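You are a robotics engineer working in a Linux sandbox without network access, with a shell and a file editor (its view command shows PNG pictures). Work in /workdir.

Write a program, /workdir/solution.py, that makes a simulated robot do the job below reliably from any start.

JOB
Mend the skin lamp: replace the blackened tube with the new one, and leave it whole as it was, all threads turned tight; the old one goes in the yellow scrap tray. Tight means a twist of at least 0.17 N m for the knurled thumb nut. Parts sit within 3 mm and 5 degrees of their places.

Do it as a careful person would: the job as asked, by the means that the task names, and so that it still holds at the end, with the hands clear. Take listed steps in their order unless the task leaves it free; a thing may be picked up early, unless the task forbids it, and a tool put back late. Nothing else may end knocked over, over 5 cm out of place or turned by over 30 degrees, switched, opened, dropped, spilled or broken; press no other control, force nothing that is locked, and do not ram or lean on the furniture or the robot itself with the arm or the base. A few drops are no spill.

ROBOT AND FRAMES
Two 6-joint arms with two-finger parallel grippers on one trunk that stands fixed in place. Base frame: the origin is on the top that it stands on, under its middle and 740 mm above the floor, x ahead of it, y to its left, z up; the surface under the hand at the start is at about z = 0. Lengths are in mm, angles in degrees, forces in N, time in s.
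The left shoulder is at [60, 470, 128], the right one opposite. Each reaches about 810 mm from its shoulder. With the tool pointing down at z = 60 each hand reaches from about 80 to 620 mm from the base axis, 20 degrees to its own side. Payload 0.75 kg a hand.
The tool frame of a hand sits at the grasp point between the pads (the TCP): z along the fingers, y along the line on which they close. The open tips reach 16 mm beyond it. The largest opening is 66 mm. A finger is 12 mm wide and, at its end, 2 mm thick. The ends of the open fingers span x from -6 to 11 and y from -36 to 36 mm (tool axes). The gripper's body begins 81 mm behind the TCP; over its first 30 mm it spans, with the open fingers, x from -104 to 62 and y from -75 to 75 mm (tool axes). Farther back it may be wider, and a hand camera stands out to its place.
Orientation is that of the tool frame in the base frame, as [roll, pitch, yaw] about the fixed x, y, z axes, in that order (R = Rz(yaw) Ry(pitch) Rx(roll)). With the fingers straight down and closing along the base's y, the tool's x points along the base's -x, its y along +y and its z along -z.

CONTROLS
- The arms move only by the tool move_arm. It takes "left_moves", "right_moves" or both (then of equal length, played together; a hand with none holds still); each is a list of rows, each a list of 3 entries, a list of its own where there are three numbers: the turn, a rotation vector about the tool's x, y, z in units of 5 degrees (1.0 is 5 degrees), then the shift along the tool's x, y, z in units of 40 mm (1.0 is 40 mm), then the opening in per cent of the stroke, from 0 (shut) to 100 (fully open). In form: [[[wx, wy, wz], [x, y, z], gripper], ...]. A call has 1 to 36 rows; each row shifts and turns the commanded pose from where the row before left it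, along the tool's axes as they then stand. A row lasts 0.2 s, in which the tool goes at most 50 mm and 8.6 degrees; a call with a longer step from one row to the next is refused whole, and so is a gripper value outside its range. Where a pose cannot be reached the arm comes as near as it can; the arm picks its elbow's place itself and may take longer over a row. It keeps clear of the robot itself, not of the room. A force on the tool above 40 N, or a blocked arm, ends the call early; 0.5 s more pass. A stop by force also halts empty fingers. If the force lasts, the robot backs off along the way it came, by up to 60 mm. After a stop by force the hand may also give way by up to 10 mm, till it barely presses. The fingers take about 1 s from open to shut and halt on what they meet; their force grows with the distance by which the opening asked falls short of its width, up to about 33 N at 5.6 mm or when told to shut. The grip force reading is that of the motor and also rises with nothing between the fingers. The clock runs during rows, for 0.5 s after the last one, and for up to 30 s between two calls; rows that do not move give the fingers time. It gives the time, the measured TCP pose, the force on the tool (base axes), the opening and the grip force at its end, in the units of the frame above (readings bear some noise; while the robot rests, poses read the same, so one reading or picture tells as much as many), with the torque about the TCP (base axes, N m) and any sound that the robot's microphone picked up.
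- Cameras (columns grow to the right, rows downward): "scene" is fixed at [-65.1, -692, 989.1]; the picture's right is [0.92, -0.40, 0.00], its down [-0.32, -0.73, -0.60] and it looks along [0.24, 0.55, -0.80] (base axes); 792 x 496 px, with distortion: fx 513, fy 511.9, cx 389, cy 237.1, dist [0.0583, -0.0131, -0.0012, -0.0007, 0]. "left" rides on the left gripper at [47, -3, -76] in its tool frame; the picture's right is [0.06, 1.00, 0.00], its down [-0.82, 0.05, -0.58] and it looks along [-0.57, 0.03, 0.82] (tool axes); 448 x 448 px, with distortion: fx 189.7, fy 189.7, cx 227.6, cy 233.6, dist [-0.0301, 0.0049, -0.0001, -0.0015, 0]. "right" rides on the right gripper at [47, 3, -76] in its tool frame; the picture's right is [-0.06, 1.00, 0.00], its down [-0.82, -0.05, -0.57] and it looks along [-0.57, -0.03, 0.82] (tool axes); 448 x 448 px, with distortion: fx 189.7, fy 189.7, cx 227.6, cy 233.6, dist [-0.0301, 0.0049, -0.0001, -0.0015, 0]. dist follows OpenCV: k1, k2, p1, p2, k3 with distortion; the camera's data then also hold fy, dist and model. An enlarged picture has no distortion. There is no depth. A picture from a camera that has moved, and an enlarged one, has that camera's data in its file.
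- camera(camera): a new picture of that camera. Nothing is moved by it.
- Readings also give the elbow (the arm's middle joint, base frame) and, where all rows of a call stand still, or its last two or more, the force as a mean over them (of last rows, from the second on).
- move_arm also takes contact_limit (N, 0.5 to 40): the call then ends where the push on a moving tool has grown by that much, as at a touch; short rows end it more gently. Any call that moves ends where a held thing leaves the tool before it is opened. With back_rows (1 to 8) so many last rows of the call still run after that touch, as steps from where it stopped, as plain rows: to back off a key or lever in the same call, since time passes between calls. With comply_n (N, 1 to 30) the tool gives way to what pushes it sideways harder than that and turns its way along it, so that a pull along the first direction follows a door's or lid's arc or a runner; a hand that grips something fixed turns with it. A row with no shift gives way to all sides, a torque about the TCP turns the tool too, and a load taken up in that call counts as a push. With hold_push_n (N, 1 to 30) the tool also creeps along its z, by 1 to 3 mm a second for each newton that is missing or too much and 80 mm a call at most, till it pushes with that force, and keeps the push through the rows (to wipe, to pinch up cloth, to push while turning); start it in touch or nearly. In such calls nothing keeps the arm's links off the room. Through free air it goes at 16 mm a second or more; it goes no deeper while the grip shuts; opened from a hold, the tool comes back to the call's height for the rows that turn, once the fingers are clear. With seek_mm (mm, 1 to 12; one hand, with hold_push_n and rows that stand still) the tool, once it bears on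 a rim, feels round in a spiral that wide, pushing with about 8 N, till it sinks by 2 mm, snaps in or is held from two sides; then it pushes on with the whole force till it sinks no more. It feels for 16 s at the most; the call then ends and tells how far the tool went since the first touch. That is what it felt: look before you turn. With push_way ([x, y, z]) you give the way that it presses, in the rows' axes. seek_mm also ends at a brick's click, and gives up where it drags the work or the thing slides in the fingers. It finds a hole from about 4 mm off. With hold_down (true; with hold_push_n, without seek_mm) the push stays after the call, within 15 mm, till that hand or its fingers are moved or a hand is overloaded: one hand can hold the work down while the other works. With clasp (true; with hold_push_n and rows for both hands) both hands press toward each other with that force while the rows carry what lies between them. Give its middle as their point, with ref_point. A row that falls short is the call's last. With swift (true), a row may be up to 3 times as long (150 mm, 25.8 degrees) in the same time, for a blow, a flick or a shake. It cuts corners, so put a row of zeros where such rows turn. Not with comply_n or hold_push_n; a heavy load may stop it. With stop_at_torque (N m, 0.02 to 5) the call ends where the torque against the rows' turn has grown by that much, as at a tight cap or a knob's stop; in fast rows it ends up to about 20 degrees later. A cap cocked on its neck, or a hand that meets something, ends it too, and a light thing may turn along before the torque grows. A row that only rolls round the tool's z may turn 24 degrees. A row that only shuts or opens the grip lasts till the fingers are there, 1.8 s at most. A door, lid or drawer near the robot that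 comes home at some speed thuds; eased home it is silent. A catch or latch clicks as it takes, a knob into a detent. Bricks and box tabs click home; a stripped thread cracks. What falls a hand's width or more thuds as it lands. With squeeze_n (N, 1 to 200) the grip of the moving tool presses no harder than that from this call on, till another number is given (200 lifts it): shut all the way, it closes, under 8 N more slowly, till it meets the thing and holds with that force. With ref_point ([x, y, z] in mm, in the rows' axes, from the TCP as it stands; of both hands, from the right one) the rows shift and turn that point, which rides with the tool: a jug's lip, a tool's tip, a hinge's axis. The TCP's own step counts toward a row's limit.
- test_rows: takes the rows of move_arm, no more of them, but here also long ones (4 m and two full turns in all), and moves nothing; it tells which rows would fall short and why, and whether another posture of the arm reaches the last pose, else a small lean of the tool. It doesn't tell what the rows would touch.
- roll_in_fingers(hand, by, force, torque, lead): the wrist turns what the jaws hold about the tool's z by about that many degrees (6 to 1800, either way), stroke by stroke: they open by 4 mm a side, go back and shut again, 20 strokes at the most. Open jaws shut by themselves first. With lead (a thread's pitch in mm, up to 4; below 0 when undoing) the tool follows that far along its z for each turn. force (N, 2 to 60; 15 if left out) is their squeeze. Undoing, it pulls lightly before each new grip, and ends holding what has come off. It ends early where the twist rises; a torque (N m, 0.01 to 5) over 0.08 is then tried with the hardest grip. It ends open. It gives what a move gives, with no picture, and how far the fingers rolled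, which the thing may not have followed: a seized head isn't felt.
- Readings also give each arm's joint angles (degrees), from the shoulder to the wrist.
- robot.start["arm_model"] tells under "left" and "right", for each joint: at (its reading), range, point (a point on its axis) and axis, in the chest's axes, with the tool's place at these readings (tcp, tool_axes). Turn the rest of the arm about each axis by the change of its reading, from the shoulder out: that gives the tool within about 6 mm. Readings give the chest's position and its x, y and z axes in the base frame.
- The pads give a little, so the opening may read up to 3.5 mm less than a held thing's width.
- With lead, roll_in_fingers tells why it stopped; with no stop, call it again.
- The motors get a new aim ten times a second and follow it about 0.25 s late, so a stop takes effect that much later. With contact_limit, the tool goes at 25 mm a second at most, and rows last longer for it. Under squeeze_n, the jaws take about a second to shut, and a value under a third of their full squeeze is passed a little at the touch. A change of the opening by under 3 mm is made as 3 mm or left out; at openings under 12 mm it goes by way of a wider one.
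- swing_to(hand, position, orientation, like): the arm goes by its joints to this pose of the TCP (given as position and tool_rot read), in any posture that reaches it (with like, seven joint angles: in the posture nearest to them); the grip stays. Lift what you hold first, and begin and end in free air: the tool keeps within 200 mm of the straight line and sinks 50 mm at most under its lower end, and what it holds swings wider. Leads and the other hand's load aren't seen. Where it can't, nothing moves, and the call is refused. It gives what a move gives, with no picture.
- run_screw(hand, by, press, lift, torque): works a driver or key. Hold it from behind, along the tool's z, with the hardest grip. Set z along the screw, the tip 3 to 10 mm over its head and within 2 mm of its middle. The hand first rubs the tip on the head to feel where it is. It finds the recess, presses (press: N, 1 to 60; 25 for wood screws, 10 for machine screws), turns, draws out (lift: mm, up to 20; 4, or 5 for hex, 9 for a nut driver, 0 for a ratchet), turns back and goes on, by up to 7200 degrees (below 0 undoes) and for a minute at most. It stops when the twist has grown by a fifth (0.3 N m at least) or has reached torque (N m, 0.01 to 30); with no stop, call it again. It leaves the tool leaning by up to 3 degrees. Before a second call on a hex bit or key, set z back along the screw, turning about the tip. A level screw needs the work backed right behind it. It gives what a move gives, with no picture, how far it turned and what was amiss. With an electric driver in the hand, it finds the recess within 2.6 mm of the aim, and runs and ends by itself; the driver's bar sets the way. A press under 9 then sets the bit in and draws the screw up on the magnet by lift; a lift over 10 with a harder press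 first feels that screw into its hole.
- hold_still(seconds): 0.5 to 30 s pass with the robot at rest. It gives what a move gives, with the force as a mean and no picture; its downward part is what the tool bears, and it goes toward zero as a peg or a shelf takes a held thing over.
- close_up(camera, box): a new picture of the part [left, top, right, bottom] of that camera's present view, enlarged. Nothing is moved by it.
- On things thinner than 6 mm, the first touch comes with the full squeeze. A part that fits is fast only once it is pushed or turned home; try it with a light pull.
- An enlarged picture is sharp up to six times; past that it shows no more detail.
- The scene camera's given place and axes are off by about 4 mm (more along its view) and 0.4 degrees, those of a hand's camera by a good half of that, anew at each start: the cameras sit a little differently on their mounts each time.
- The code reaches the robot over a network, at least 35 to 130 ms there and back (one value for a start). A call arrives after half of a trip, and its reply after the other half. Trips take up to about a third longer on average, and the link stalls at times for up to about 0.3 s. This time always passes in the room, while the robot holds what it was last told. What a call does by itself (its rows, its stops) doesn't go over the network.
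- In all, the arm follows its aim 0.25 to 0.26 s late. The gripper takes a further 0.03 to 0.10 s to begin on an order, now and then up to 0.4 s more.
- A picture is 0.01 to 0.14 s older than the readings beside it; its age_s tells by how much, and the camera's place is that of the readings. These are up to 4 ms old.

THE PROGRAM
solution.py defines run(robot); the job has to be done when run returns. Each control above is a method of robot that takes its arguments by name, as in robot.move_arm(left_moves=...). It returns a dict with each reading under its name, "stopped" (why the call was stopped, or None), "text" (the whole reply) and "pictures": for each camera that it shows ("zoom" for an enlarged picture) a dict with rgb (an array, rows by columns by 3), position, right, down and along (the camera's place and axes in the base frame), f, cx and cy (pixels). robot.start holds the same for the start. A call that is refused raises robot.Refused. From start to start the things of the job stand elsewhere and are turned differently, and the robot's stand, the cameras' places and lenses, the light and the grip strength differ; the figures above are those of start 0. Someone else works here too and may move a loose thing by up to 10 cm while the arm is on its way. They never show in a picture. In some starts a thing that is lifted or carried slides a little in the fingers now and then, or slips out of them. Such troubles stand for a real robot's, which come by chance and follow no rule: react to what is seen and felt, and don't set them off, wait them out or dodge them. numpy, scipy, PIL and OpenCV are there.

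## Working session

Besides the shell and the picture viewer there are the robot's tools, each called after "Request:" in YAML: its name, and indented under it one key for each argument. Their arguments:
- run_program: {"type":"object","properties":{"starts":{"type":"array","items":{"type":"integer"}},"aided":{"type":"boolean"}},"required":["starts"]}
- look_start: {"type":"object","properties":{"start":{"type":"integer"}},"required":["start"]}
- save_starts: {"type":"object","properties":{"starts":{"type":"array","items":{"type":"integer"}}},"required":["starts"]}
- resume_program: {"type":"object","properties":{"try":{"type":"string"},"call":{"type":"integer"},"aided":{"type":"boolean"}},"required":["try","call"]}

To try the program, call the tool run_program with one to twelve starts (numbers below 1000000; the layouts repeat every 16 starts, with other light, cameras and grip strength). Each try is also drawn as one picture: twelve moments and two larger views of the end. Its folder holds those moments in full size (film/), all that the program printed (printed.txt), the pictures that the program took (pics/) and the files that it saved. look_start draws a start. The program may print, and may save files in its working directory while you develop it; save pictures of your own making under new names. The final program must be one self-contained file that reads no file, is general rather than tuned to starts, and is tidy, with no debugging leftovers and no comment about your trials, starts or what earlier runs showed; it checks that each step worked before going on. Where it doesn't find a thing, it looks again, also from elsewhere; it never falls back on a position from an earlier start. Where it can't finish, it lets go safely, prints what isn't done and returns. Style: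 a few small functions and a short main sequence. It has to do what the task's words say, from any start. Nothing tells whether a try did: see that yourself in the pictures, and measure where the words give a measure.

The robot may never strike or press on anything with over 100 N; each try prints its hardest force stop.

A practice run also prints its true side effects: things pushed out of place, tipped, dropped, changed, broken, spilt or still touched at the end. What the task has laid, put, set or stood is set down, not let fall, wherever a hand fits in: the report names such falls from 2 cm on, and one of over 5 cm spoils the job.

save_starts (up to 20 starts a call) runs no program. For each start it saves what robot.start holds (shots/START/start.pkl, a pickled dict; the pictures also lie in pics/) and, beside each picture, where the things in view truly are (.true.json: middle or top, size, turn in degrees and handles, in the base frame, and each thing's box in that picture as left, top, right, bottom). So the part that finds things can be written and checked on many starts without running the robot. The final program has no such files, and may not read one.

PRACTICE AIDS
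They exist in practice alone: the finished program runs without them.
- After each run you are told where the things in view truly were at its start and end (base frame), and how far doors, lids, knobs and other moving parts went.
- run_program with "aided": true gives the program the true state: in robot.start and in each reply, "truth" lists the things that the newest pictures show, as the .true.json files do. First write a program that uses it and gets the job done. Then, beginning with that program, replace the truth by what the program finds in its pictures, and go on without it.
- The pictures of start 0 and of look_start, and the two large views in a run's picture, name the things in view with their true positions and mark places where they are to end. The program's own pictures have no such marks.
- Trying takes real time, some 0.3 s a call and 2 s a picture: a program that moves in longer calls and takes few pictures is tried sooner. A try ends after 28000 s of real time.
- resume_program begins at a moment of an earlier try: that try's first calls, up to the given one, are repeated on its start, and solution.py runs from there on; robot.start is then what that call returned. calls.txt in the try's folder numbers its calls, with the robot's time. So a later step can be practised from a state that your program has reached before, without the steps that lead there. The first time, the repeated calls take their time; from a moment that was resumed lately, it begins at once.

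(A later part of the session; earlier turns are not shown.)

View /workdir/v/a.png

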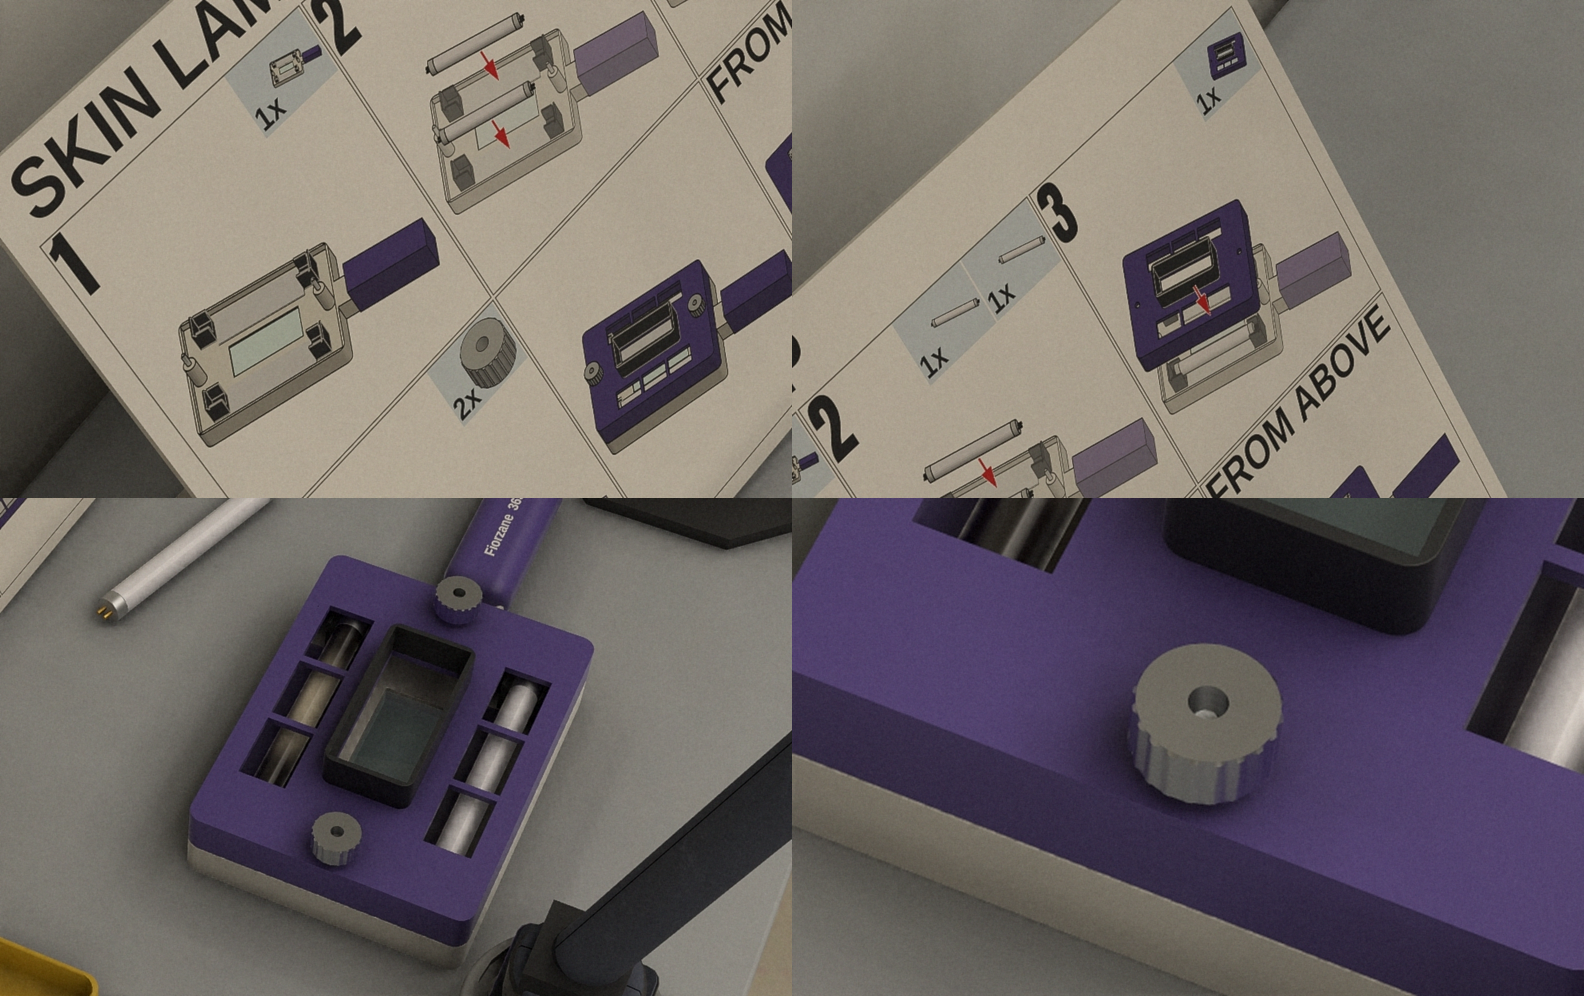

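View /workdir/v/b.png

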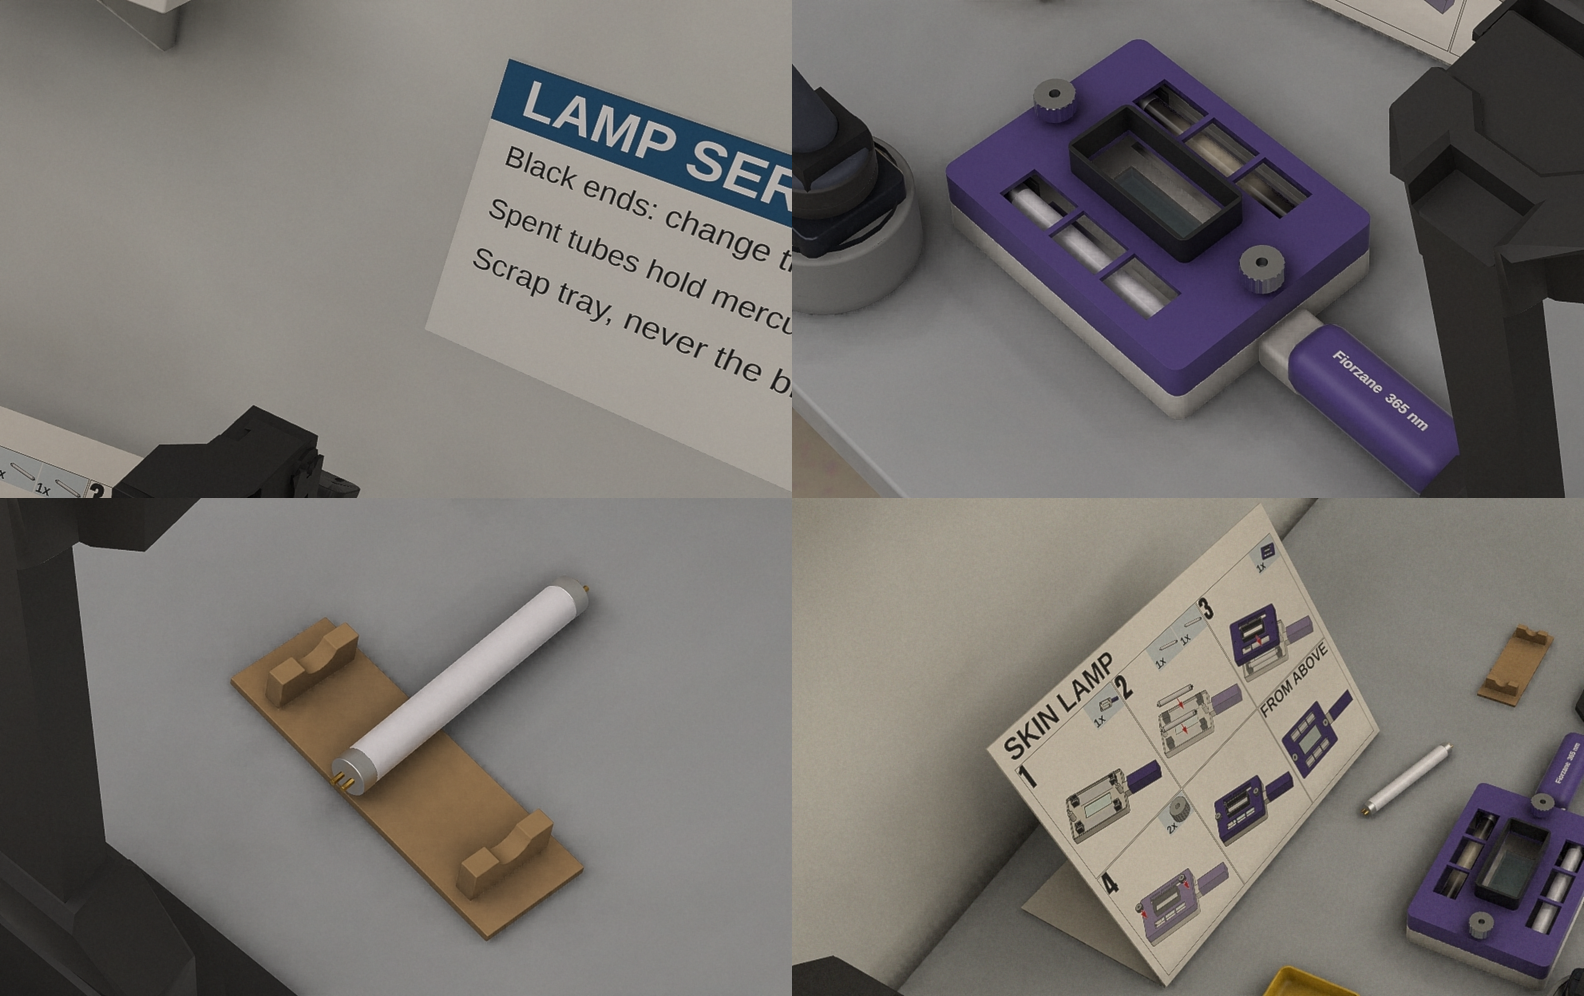

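```bash
cd /workdir && mkdir -p dev && cat > dev/base0.py <<'EOF'
import numpy as np, cv2, time, pickle
from scipy.spatial.transform import Rotation as Rot
LOG=[]
class Logged:
    def __init__(s,r): s.r=r; s.start=r.start; s.Refused=r.Refused; LOG.append(('start',{},r.start))
    def __getattr__(s,n):
        f=getattr(s.r,n)
        def g(**k):
            t=time.time(); o=f(**k); o['real']=time.time()-t; LOG.append((n,k,o)); return o
        return g
def dump(): pickle.dump(LOG,open('log.pkl','wb'))
def pose(r,h='right'):
    return np.array(r[h+'_position'],float), Rot.from_euler('xyz',r[h+'_tool_rot'],degrees=True).as_matrix()
def down(h,lean=0):
    h=np.radians(h); R=np.array([[-np.cos(h),-np.sin(h),0],[-np.sin(h),np.cos(h),0],[0,0,-1.]]).T
    return R@Rot.from_euler('y',-lean,degrees=True).as_matrix()
def rows(p0,R0,p1,R1,grip,step=30,turn=7):
    w=Rot.from_matrix(R0.T@R1).as_rotvec(); n=int(max(1,np.ceil(np.linalg.norm(p1-p0)/step),np.ceil(np.degrees(np.linalg.norm(w))/turn)))
    out=[];R=R0
    for i in range(n):
        out.append([(np.degrees(w)/n/5).tolist(),(R.T@(p1-p0)/n/40).tolist(),grip]); R=R@Rot.from_rotvec(w/n).as_matrix()
    return out
def show(tag,r,h='right'):
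    print(tag,r['clock'],r[h+'_position'],r[h+'_tool_rot'],'F',r[h+'_contact_force'],'M',r[h+'_moment'],'w',r[h+'_width'],r['stopped'],list(r.get('pictures',{})),'%.1fs'%r.get('real',0))
EOF
cat dev/base0.py > solution.py; cat >> solution.py <<'EOF'
def run(robot):
    robot=Logged(robot)
    try: main(robot)
    finally: dump()
def main(robot):
    r=robot.start; show('start',r)
    p,R=pose(r)
    p1=np.array([134,-217,200.]);R1=down(90)
    r=robot.move_arm(right_moves=rows(p,R,p1,R1,100)); show('go',r); print(r['text'])
    Z=[[0,0,0],[0,0,0],100]
    for i in range(3):
        r=robot.move_arm(right_moves=[Z]); show('zero',r)
    r=robot.hold_still(seconds=2); show('still',r)
    c=robot.camera(camera='right'); print(c['text'],c['real'])
    for i in range(6):
        r=robot.move_arm(right_moves=[[[0,0,0],[1/40,0,0],100]]); show('x+1',r)
    for i in range(6):
        r=robot.move_arm(right_moves=[[[0,0,0],[-1/40,0,0],100]]); show('x-1',r)
    for i in range(6):
        r=robot.move_arm(right_moves=[[[0,0,0],[0,1/40,0],100]]); show('y+1',r)
    for i in range(6):
        r=robot.move_arm(right_moves=[[[0,0,0],[0,-1/40,0],100]]); show('y-1',r)
    for i in range(2):
        r=robot.move_arm(right_moves=[[[0,0,0],[0,0,25/40],100]]*2); show('z+50',r)
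        c=robot.camera(camera='right')
    robot.camera(camera='scene')
    for g in (50,36,24,0):
        r=robot.move_arm(right_moves=[[[0,0,0],[0,0,0],g]]); show('grip',r)
        c=robot.camera(camera='right')
    t=robot.test_rows(right_moves=[[[0,0,0],[-10,0,0],0]]); print(t['text'])
EOF
```

```text
(no output)
```

Request:
run_program:
  starts: [4]
  aided: true

```text
start 4: the program ran to its end; ended at 35 s after 44 calls; force stops 0; side effects: none; picture: runs/003_start4/film.png
truly, at the start (base frame, mm): lamp front cover middle [134.0, -130.0, 43.0], turned -90.0 degrees; white tube middle [84.0, -130.0, 30.0], turned -90.0 degrees; new tube middle [296.0, -231.0, 8.0], turned -109.0 degrees; knurled thumb nut middle [134.0, -43.0, 53.0], turned -90.0 degrees; knurled thumb nut middle [134.0, -217.0, 53.0], turned -90.0 degrees; blackened tube middle [184.0, -130.0, 30.0], turned -90.0 degrees; yellow scrap tray top [254.0, 160.0, 4.0], turned -90.0 degrees; tube packing rest middle [254.0, -470.0, 10.0], turned -90.0 degrees; lens tissue box middle [559.0, 420.0, 25.0], turned -79.0 degrees; drying beads tub middle [559.0, 800.0, 45.0], turned -102.0 degrees; yellow scrap tray middle [254.0, 160.0, 14.0], turned -90.0 degrees
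truly, at the end (base frame, mm): lamp front cover middle [134.0, -130.0, 43.0], turned -90.0 degrees; white tube middle [84.0, -130.0, 30.0], turned -90.0 degrees; new tube middle [296.0, -231.0, 8.0], turned -109.0 degrees; knurled thumb nut middle [134.0, -43.0, 53.0], turned -90.0 degrees; knurled thumb nut middle [134.0, -217.0, 53.0], turned -90.0 degrees; blackened tube middle [184.0, -130.0, 30.0], turned -90.0 degrees; yellow scrap tray top [254.0, 160.0, 4.0], turned -90.0 degrees; skin lamp body middle [134.0, -197.0, 28.0], turned -90.0 degrees; tube packing rest middle [254.0, -470.0, 10.0], turned -90.0 degrees; lens tissue box middle [559.0, 420.0, 25.0], turned -79.0 degrees; leaflet middle [474.0, -89.0, 133.0], turned -95.0 degrees; yellow scrap tray middle [254.0, 160.0, 14.0], turned -90.0 degrees; drying beads tub middle [559.0, 800.0, 45.0], turned -102.0 degrees
 0.0] w 65.9 None [] 0.4s
x-1 17.3 [134.1, -221.9, 196.1] [-179.5, -1.1, -90.0] F [-1.2, -6.5, -2.4] M [-0.22, 0.17, 0.01] w 65.9 None [] 0.8s
x-1 18.1 [134.4, -220.6, 195.9] [-179.5, -1.1, -90.0] F [-1.2, -7.5, -2.6] M [-0.12, 0.13, -0.01] w 65.9 None [] 0.5s
y+1 18.9 [133.9, -220.3, 195.9] [-179.5, -1.0, -90.0] F [-0.8, -3.3, -0.2] M [-0.21, 0.13, 0.0] w 65.9 None [] 0.4s
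y+1 19.7 [133.1, -220.1, 195.9] [-179.5, -1.0, -90.0] F [0.2, -2.7, -0.1] M [-0.21, 0.11, -0.01] w 65.9 None [] 0.4s
y+1 20.5 [132.3, -219.7, 196.0] [-179.5, -1.0, -90.0] F [0.7, -4.2, -2.9] M [0.05, 0.06, 0.04] w 65.9 None [] 0.4s
y+1 21.3 [130.8, -219.4, 196.0] [-179.5, -1.0, -90.1] F [0.2, -1.0, 0.5] M [-0.18, 0.13, 0.01] w 65.9 None [] 0.4s
y+1 22.1 [130.8, -219.4, 196.0] [-179.5, -1.0, -90.1] F [0.7, -1.5, -0.2] M [-0.21, 0.12, 0.01] w 65.9 None [] 1.7s
y+1 22.9 [129.3, -219.0, 196.0] [-179.5, -1.0, -90.1] F [0.3, -0.4, 0.8] M [-0.18, 0.14, -0.01] w 65.9 None [] 0.7s
y-1 23.8 [129.3, -219.0, 196.0] [-179.5, -1.0, -90.1] F [1.3, -0.9, 1.1] M [-0.2, 0.13, 0.01] w 65.9 None [] 0.4s
y-1 24.6 [129.3, -219.0, 196.0] [-179.5, -1.0, -90.1] F [0.3, -2.5, -0.2] M [-0.23, 0.12, 0.01] w 65.9 None [] 0.4s
y-1 25.4 [129.7, -219.1, 196.0] [-179.5, -1.0, -90.1] F [-0.9, -1.3, 0.0] M [-0.21, 0.12, -0.01] w 65.9 None [] 0.4s
y-1 26.2 [130.9, -219.3, 195.9] [-179.5, -1.0, -90.0] F [-2.8, -4.7, -1.6] M [-0.25, 0.16, -0.05] w 65.9 None [] 0.5s
y-1 27.0 [131.9, -219.5, 195.6] [-179.5, -1.1, -90.0] F [-1.8, -5.8, -2.6] M [-0.09, 0.11, -0.03] w 65.9 None [] 0.4s
y-1 27.8 [132.4, -219.2, 195.8] [-179.5, -1.0, -90.0] F [-2.8, -6.3, -2.7] M [-0.07, 0.12, -0.04] w 65.9 None [] 0.5s
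z+50 28.8 [134.7, -218.4, 150.9] [-179.3, -0.4, -90.0] F [-0.4, 0.7, 4.1] M [-0.21, 0.17, -0.08] w 65.9 None [] 0.9s
z+50 29.9 [134.7, -218.5, 100.2] [-179.3, -0.4, -89.9] F [-1.7, 0.9, 3.9] M [-0.17, 0.11, -0.04] w 65.9 None [] 0.6s
grip 31.4 [135.8, -219.4, 99.3] [-179.5, -0.4, -89.8] F [-0.2, 1.2, 3.6] M [-0.19, -0.04, 0.05] w 33.0 None [] 0.7s
grip 32.5 [136.3, -219.5, 99.2] [-179.3, -0.5, -89.9] F [0.1, 0.1, 3.4] M [-0.09, 0.11, -0.01] w 24.0 None [] 0.5s
grip 33.7 [135.6, -219.5, 99.1] [-179.5, -0.5, -89.8] F [-0.3, -1.0, 3.0] M [-0.22, -0.03, 0.02] w 16.0 None [] 0.5s
grip 34.8 [135.7, -219.3, 98.4] [-179.4, -0.4, -89.8] F [1.4, 3.1, 3.7] M [-0.28, 0.1, 0.02] w 0.0 None [] 0.5s
right hand would fall short: row 1 (row 1: the arm is stretched; short by 78.0 mm and 0.0 degrees; no clear posture reaches the last pose from here)
```

```bash
cd /workdir && head -42 runs/003_start4/printed.txt; ls runs/003_start4/pics; python3 -c "
import cv2,numpy as np,glob
f=sorted(glob.glob('runs/003_start4/pics/*right.png'))[1:]
a=[cv2.imread(n) for n in f]
a=[a[i] for i in (0,1,2,4,5,6)]
cv2.imwrite('v/a.png',np.vstack([np.hstack(a[:3]),np.hstack(a[3:])]))
"
```

```text
start 0.0 [316.1, -474.5, 297.1] [-179.9, -0.7, 179.9] F [0.3, 0.0, 0.4] M [0.02, 0.0, -0.01] w 65.9 None ['scene', 'right', 'left'] 0.0s
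go 3.2 [131.9, -222.7, 197.1] [-179.5, -1.2, -90.3] F [-2.3, -5.0, -3.7] M [-0.19, 0.12, -0.02] w 65.9 None [] 1.7s
clock: 3.2
left_position: [396.8, 469.8, 291.7]
left_tool_rot: [179.9, -0.9, 179.8]
left_contact_force: [2.1, -0.2, 2.7]
left_moment: [-0.01, 0.27, 0.03]
left_width: 65.9
left_grasp_force: 0.1
left_joint angles: [0.1, -2.6, 0.0, 80.8, -0.2, 102.6, -0.2]
left_elbow: [106.1, 469.9, 430.0]
right_position: [131.9, -222.7, 197.1]
right_tool_rot: [-179.5, -1.2, -90.3]
right_contact_force: [-2.3, -5.0, -3.7]
right_moment: [-0.19, 0.12, -0.02]
right_width: 65.9
right_grasp_force: 0.0
right_joint angles: [74.4, -18.1, 0.0, 114.8, -0.8, 84.4, -15.2]
right_elbow: [50.0, -505.1, 431.9]
right joints allow a turn about the tool's z of: [190.0, -160.0]
chest position: [-0.1, -0.0, 128.0]
chest axes: [[1.0, 0.0, 0.0], [0.0, 1.0, 0.0], [0.0, 0.0, 1.0]]
zero 4.0 [131.9, -222.2, 196.9] [-179.5, -1.2, -90.3] F [-1.2, -6.2, -2.5] M [-0.28, 0.14, -0.04] w 65.9 None [] 0.4s
zero 4.8 [132.0, -222.2, 196.9] [-179.5, -1.2, -90.3] F [-0.7, -6.8, -2.1] M [-0.28, 0.16, 0.01] w 65.9 None [] 0.4s
zero 5.7 [132.0, -222.2, 196.9] [-179.5, -1.2, -90.3] F [-1.4, -6.4, -2.7] M [-0.25, 0.15, 0.01] w 65.9 None [] 0.4s
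still 8.2 [132.0, -222.2, 196.9] [-179.5, -1.2, -90.3] F [-1.0, -7.1, -3.2] M [-0.25, 0.17, -0.02] w 65.9 None [] 1.5s
taken 0.66477370262146
x+1 9.2 [132.0, -222.2, 196.9] [-179.5, -1.1, -90.2] F [-1.5, -5.8, -3.3] M [-0.2, 0.15, -0.01] w 65.9 None [] 0.5s
x+1 10.0 [132.0, -222.2, 196.9] [-179.5, -1.1, -90.1] F [-1.1, -4.2, -2.2] M [-0.18, 0.16, 0.01] w 65.9 None [] 0.4s
x+1 10.8 [132.2, -221.5, 196.7] [-179.5, -1.0, -90.0] F [-1.3, -0.5, 1.1] M [-0.25, 0.17, -0.02] w 65.9 None [] 0.5s
x+1 11.6 [133.1, -221.9, 196.9] [-179.5, -1.0, -90.0] F [-0.6, 1.2, 0.2] M [-0.27, 0.16, -0.02] w 65.9 None [] 0.7s
x+1 12.4 [133.9, -222.1, 196.8] [-179.5, -1.0, -90.0] F [0.7, 4.8, 1.5] M [-0.2, 0.18, -0.03] w 65.9 None [] 0.4s
x+1 13.2 [133.9, -222.1, 196.7] [-179.5, -1.0, -90.0] F [1.1, 8.0, 3.1] M [-0.15, 0.15, -0.06] w 65.9 None [] 0.4s
x-1 14.1 [133.9, -222.1, 196.7] [-179.5, -1.0, -90.0] F [1.9, 6.6, 3.4] M [-0.17, 0.17, -0.03] w 65.9 None [] 0.4s
x-1 14.9 [134.0, -222.1, 196.7] [-179.5, -1.0, -90.0] F [-0.2, 1.4, 0.3] M [-0.25, 0.13, -0.04] w 65.9 None [] 0.4s
x-1 15.7 [134.0, -222.1, 196.7] [-179.5, -1.0, -90.0] F [-0.5, -2.0, -1.0] M [-0.22, 0.17, -0.01] w 65.9 None [] 0.4s
x-1 16.5 [134.1, -222.0, 196.7] [-179.5, -1.0, -90.0] F [-0.7, -4.2, -0.7] M [-0.25, 0.18, 0.0] w 65.9 None [] 0.4s
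x-1 17.3 [134.1, -221.9, 196.1] [-179.5, -1.1, -90.0] F [-1.2, -6.5, -2.4] M [-0.22, 0.17, 0.01] w 65.9 None [] 0.8s
x-1 18.1 [134.4, -220.6, 195.9] [-179.5, -1.1, -90.0] F [-1.2, -7.5, -2.6] M [-0.12, 0.13, -0.01] w 65.9 None [] 0.5s
y+1 18.9 [133.9, -220.3, 195.9] [-179.5, -1.0, -90.0] F [-0.8, -3.3, -0.2] M [-0.21, 0.13, 0.0] w 65.9 None [] 0.4s
y+1 19.7 [133.1, -220.1, 195.9] [-179.5, -1.0, -90.0] F [0.2, -2.7, -0.1] M [-0.21, 0.11, -0.01] w 65.9 None [] 0.4s
y+1 20.5 [132.3, -219.7, 196.0] [-179.5, -1.0, -90.0] F [0.7, -4.2, -2.9] M [0.05, 0.06, 0.04] w 65.9 None [] 0.4s
000_left.json
000_left.png
000_right.json
000_right.png
000_scene.json
000_scene.png
007_right.json
007_right.png
037_right.json
037_right.png
039_right.json
039_right.png
040_scene.json
040_scene.png
042_right.json
042_right.png
044_right.json
044_right.png
046_right.json
046_right.png
048_right.json
048_right.png
```

View /workdir/v/a.png

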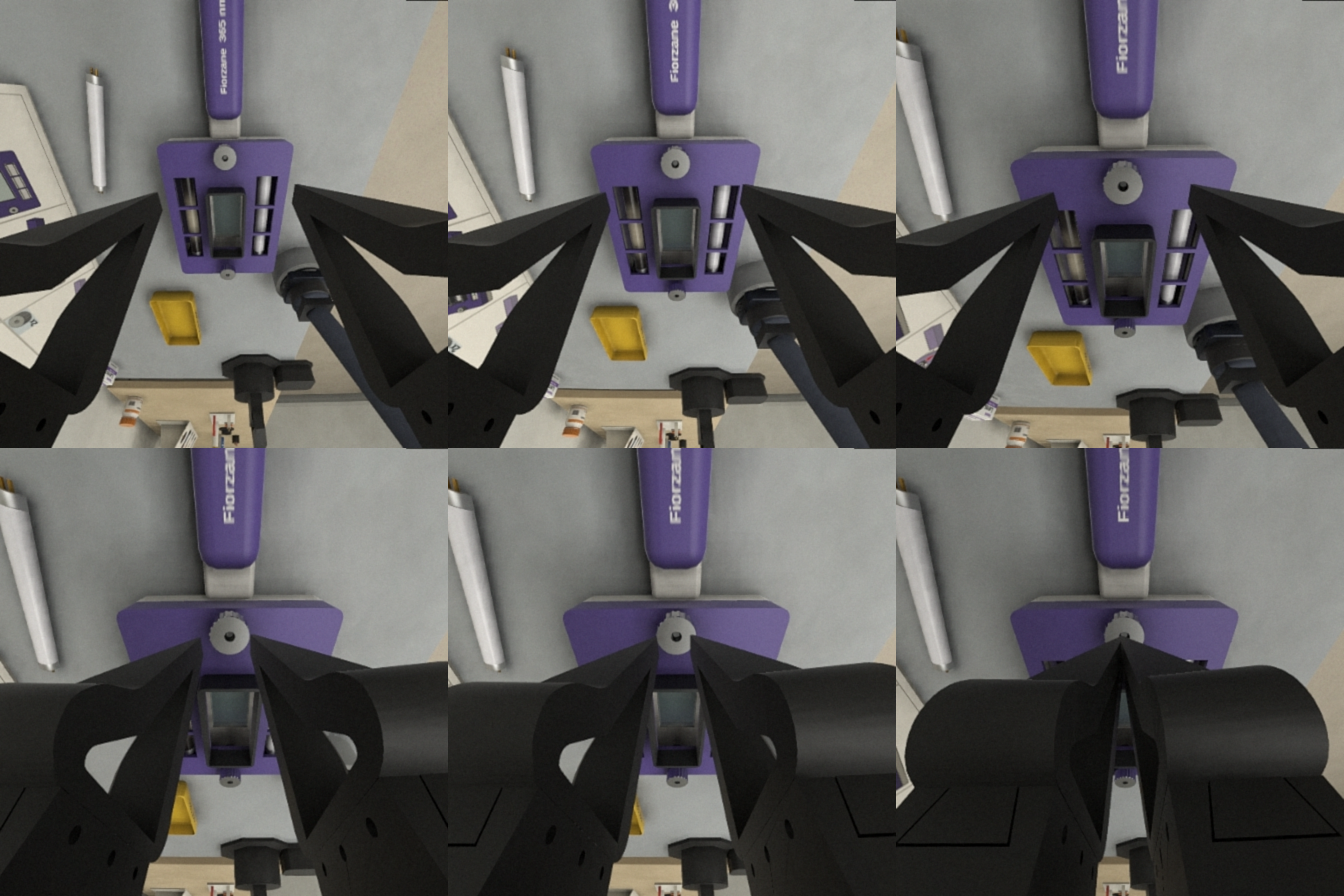

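View /workdir/runs/003_start4/film.png

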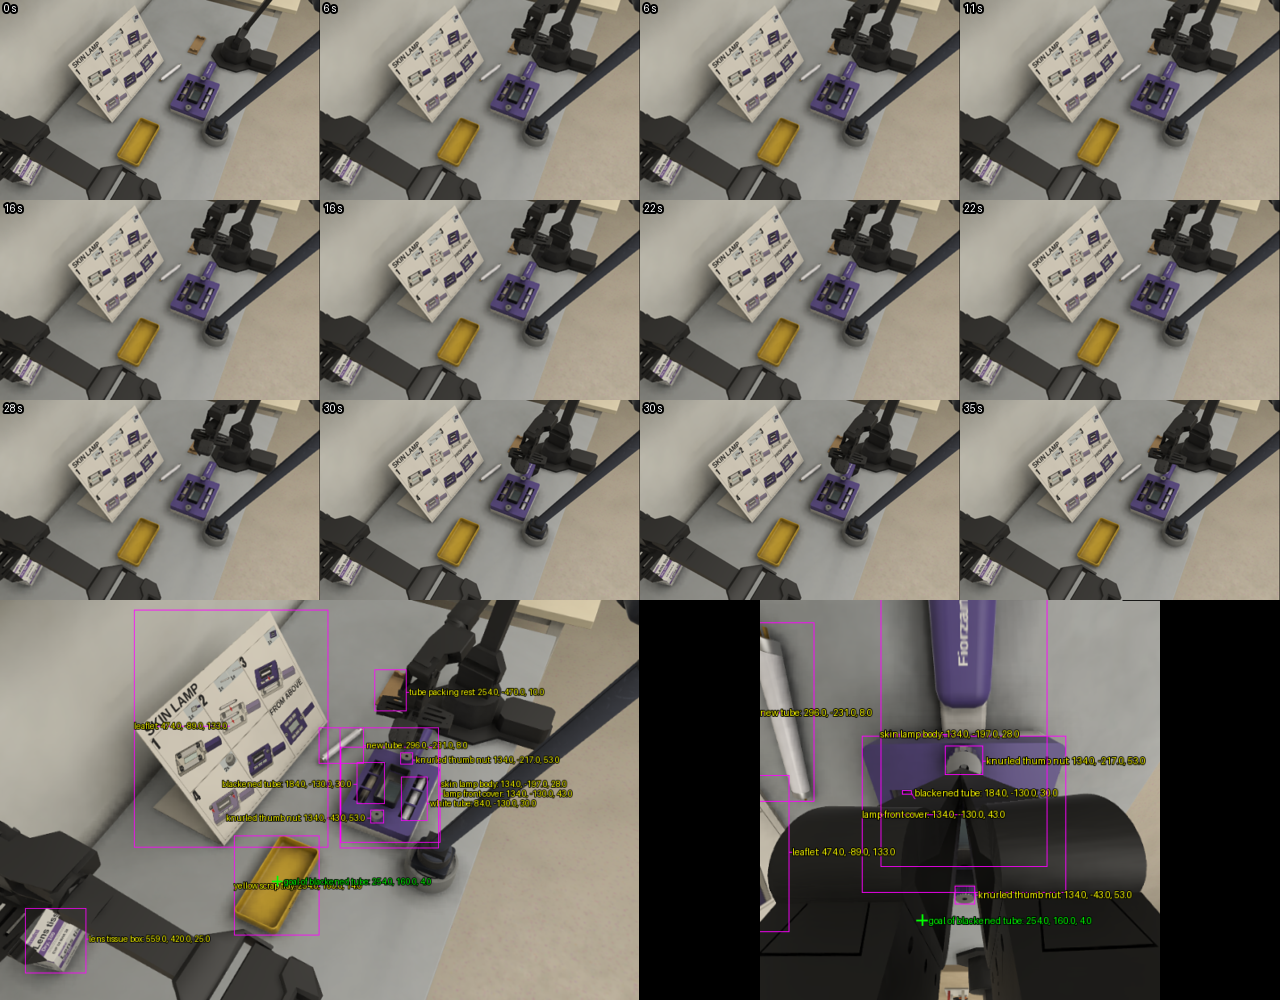

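```bash
cd /workdir && cat > dev/off.py <<'EOF'
import numpy as np, cv2, json, pickle, glob
from scipy.spatial.transform import Rotation as Rot
np.set_printoptions(precision=2,suppress=True,linewidth=180)
def loadpic(n):
    d=json.load(open(n.replace('.png','.json'))); d={k:(np.array(v) if isinstance(v,list) else v) for k,v in d.items()}; d['rgb']=cv2.imread(n)[:,:,::-1].copy(); return d
def proj(p,X):
    R=np.array([p['right'],p['down'],p['along']]); c=(np.asarray(X,float)-p['position'])@R.T
    x=c[...,0]/c[...,2]; y=c[...,1]/c[...,2]
    if 'dist' in p:
        k1,k2,p1,p2,k3=p['dist']; r=x*x+y*y; s=1+k1*r+k2*r*r+k3*r**3
        x,y=x*s+2*p1*x*y+p2*(r+2*x*x), y*s+p1*(r+2*y*y)+2*p2*x*y
    return np.stack([x*p['f']+p['cx'],y*p.get('fy',p['f'])+p['cy']],-1)
def ortho(p,x0,x1,y0,y1,z,s=4,grid=10):
    # columns: y ; rows: x
    ys=np.arange(y0,y1,1/s); xs=np.arange(x0,x1,1/s)
    Y,X=np.meshgrid(ys,xs); uv=proj(p,np.stack([X,Y,np.full_like(X,z)],-1)).astype(np.float32)
    im=cv2.remap(p['rgb'][:,:,::-1].copy(),uv[...,0],uv[...,1],cv2.INTER_LINEAR)
    return im
def log(d): return pickle.load(open(glob.glob(f'/workdir/runs/{d}*/log.pkl')[0],'rb'))
def sheet(ims,n,name,w=None):
    if w: ims=[cv2.resize(i,(w,int(i.shape[0]*w/i.shape[1])),interpolation=cv2.INTER_AREA) for i in ims]
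    H=max(i.shape[0] for i in ims);W=max(i.shape[1] for i in ims)
    o=np.zeros((H*((len(ims)+n-1)//n),W*n,3),np.uint8)
    for k,i in enumerate(ims): o[k//n*H:k//n*H+i.shape[0],k%n*W:k%n*W+i.shape[1]]=i
    cv2.imwrite('/workdir/v/'+name+'.png',o)
EOF
cat > /tmp/a.py <<'EOF'
import sys; sys.path.insert(0,'/workdir/dev')
from off import *
a=[ortho(loadpic(n),44,224,-245,-15,45) for n in ['runs/002_start4/pics/004_zoom.png','runs/002_start2/pics/002_zoom.png']]
sheet([np.clip(i*1.6,0,255).astype(np.uint8) for i in a],2,'a')
L=log('003_start4'); m=L[0][2]['arm_model']['right']
def fk(q):
    p=np.array(m['tcp']);R=np.array(m['tool_axes']).T
    for j in range(6,-1,-1):
        if j==2: continue
        Q=Rot.from_rotvec(np.array(m['axis'][j])*np.radians(q[j]-m['at'][j])).as_matrix(); p=Q@(p-m['point'][j])+m['point'][j];R=Q@R
    return p+[0,0,128],R
print(m)
for n,k,r in L[::4]:
    if 'right_position' in r:
        p,R=fk(r['right_joint angles']); print(r['right_joint angles'],p-r['right_position'],Rot.from_matrix(R).as_euler('xyz',degrees=True)-r['right_tool_rot'])
EOF
python3 /tmp/a.py
```

```text
{'at': [-0.86, -17.64, 0.0, 95.15, -0.16, 103.25, -0.88], 'range': [[-175.0, 175.0], [-104.0, 70.0], [0.0, 0.0], [2.0, 178.0], [-175.0, 175.0], [-105.0, 126.0], [-175.0, 175.0]], 'point': [[60.0, -470.0, -48.0], [60.0, -470.0, 0.0], [60.0, -470.0, 0.0], [25.8, -469.5, 304.0], [221.1, -472.4, 347.2], [318.7, -473.9, 368.9], [317.3, -474.1, 264.1]], 'axis': [[0.0, 0.0, 1.0], [0.015, 0.9999, 0.0], [0.0, 0.0, 0.0], [0.015, 0.9999, 0.0], [0.9762, -0.0146, 0.2163], [0.0156, 0.9999, -0.0028], [-0.0134, -0.0026, -0.9999]], 'slides': [False, False, False, False, False, False, False], 'tcp': [316.1, -474.4, 169.1], 'tool_axes': [[-0.9999, 0.0011, 0.0126], [0.0011, 1.0, -0.0026], [-0.0126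, -0.0026, -0.9999]]}
[-0.9, -17.6, 0.0, 95.1, -0.2, 103.3, -0.9] [ 0.06 -0.22  0.08] [ 0.09 -0.06  0.01]
[74.4, -18.0, 0.0, 114.8, -0.8, 84.3, -15.2] [ 0.06  0.   -0.4 ] [-0.02 -0.03 -0.06]
[74.4, -18.0, 0.0, 114.8, -0.8, 84.3, -15.5] [ 0.06  0.   -0.4 ] [-0.03 -0.13  0.04]
[74.0, -18.0, 0.0, 114.8, -0.8, 84.1, -16.0] [ 0.08  0.06 -0.21] [ 0.02 -0.04  0.04]
[74.0, -18.0, 0.0, 114.8, -0.8, 84.1, -16.0] [-0.12 -0.04 -0.21] [ 0.02 -0.04  0.04]
[74.3, -17.7, 0.0, 114.6, -0.8, 83.9, -15.6] [0.09 0.25 0.25] [ 0.05  0.06 -0.06]
[75.1, -17.7, 0.0, 114.6, -0.8, 83.9, -14.7] [0.39 0.15 0.15] [ 0.07  0.06 -0.06]
[74.8, -17.6, 0.0, 114.6, -0.8, 83.9, -15.1] [ 0.13  0.2  -0.21] [ 0.04 -0.04 -0.06]
[73.6, -12.2, 0.0, 128.9, -0.7, 63.6, -16.4] [ 0.22 -0.02 -0.03] [ 0.02 -0.03  0.07]
[73.7, -12.2, 0.0, 128.9, -0.7, 63.6, -16.2] [-0.02  0.22  0.17] [ 0.02  0.08 -0.03]
```

View /workdir/v/a.png

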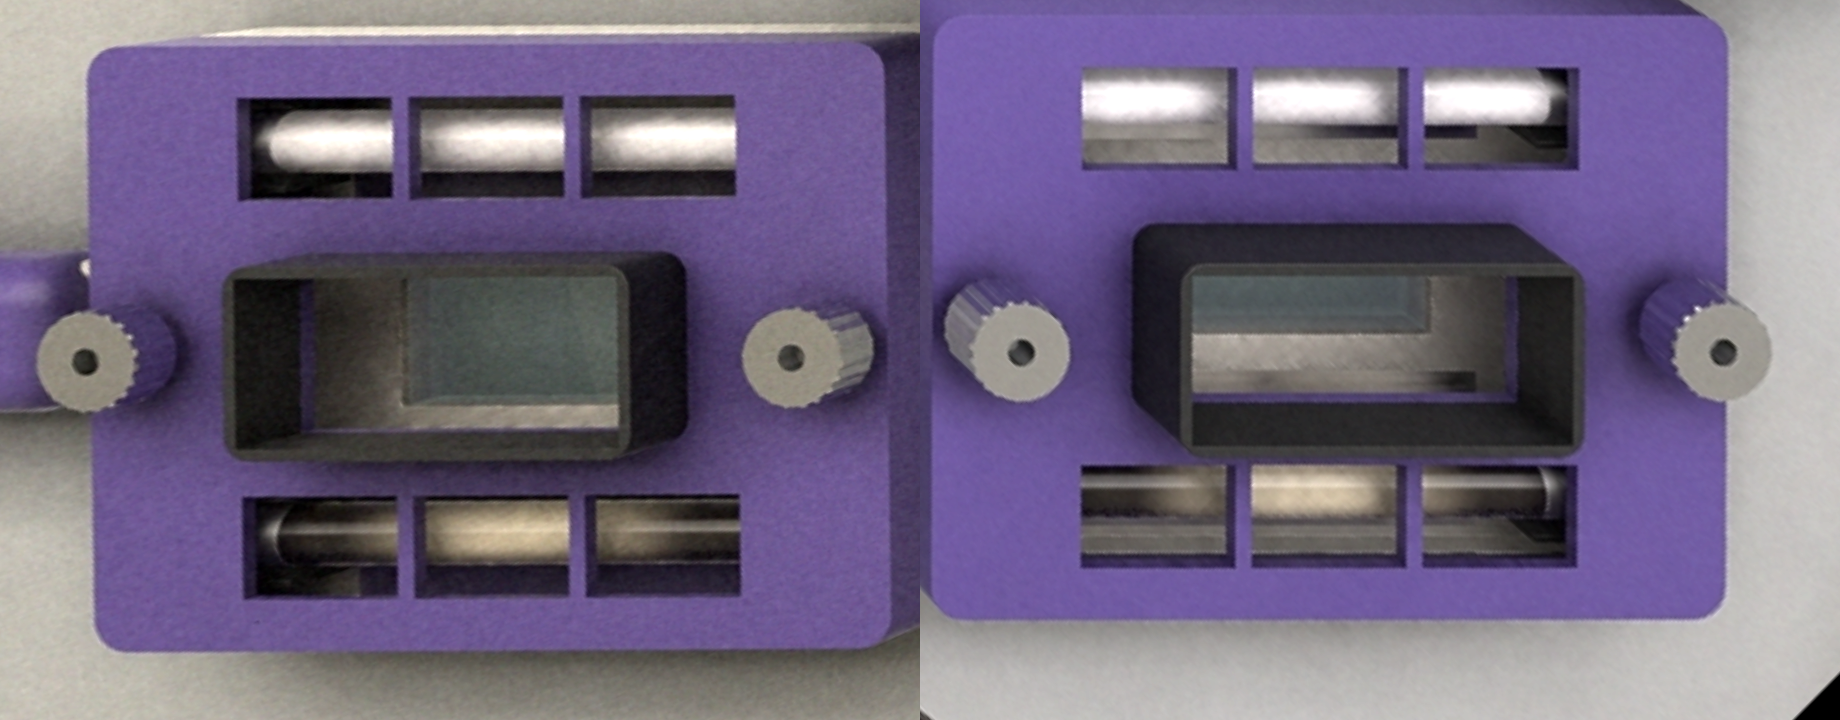

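```bash
cd /workdir && cat >> dev/base0.py <<'EOF'
J=[0,1,3,4,5,6]
class Arm:
    def __init__(s,robot,h='right'):
        s.robot=robot;s.h=h;s.m=robot.start['arm_model'][h];s.r=robot.start;s.p,s.R=pose(s.r,h);s.grip=100
    def fk(s,q,jac=False):
        m=s.m;T=np.eye(3);t=np.zeros(3);ax=[];pt=[]
        for j,a in zip(J,q):
            ax.append(T@m['axis'][j]);pt.append(T@m['point'][j]+t)
            Q=Rot.from_rotvec(ax[-1]*np.radians(a-m['at'][j])).as_matrix();T=Q@T;t=Q@(t-pt[-1])+pt[-1]
        p=T@m['tcp']+t;R=T@np.array(m['tool_axes']).T
        if jac: return np.array([np.r_[np.cross(a,p-c),a] for a,c in zip(ax,pt)]).T*np.pi/180
        return p+[0,0,128],R
    def q(s): return np.array(s.r[s.h+'_joint angles'])[J]
    def ik(s,p,R):
        q=s.q()
        for i in range(10):
            a,B=s.fk(q);q=q+np.linalg.solve(s.fk(q,True),np.r_[p-a,Rot.from_matrix(R@B.T).as_rotvec()])
        return q
    def path(s,P,**k):
        o=[]
        for p,R in P:
            o+=rows(s.p,s.R,np.array(p,float),R,s.grip);s.p,s.R=np.array(p,float),R
        for i in range(0,len(o),36): s.r=s.robot.move_arm(**{s.h+'_moves':o[i:i+36]},**k)
        return s.r
    def err(s,tag):
        p,R=pose(s.r,s.h);print(tag,'dp',(p-s.p).round(1),'dq',(s.ik(p,R)-s.ik(s.p,s.R)).round(2),'F',s.r[s.h+'_contact_force'],s.r[s.h+'_moment'])
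    def shake(s,amp,n,rep=1):
        p,R=s.p,s.R;Jc=s.fk(s.q(),True);P=[]
        for i in range(n):
            d=Jc@(np.array(amp)*(1-i/n)*(-1)**i);P+=[(p+d[:3],Rot.from_rotvec(d[3:]).as_matrix()@R)]*rep
        return s.path(P+[(p,R)])
EOF
cat dev/base0.py > solution.py; cat >> solution.py <<'EOF'
def run(robot):
    robot=Logged(robot)
    try: main(robot)
    finally: dump()
def proj(p,X):
    c=np.array([p['right'],p['down'],p['along']])@(X-p['position']);return c[:2]/c[2]*p['f']+[p['cx'],p['cy']]
def main(robot):
    a=Arm(robot)
    P=[((134,-217,200),90,0),((134,-217,110),90,0),((134,-217,110),45,0),((134,-217,110),0,0),((134,-217,110),135,0),((134,-130,110),90,0),((184,-130,110),90,0),((134,-130,180),90,0),((134,-43,180),90,0),((134,-43,110),90,0),((134,-43,110),0,0),((134,-43,110),-80,0),((134,-130,150),0,0),((134,-217,110),90,0),((134,-217,150),90,20),((260,-300,150),90,0),((260,-400,150),110,0)]
    for i,(p,h,l) in enumerate(P):
        a.path([(p,down(h,l))]);a.err(f'{i} go   ');robot.camera(camera='right')
        a.shake([.8,1.2,1.2,1.5,1.5,1.0],8,1+i%2);a.err(f'{i} shake');robot.camera(camera='right')
    sc=robot.start['pictures']['scene']
    a.path([((260,-400,150),down(90))])
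    for g in (100,36,10):
        a.grip=g;a.path([(a.p,a.R)])
        robot.camera(camera='right')
        robot.close_up(camera='right',box=[140,110,320,290])
        u=proj(sc,a.p+[0,0,20]);robot.close_up(camera='scene',box=[u[0]-50,u[1]-35,u[0]+50,u[1]+35])
    a.grip=100
    a.path([((260,-400,150),down(20))])
    robot.close_up(camera='scene',box=[u[0]-50,u[1]-35,u[0]+50,u[1]+35])
    robot.close_up(camera='scene',box=[u[0]-100,u[1]-105,u[0]+100,u[1]+35])
EOF
```

```text
(no output)
```

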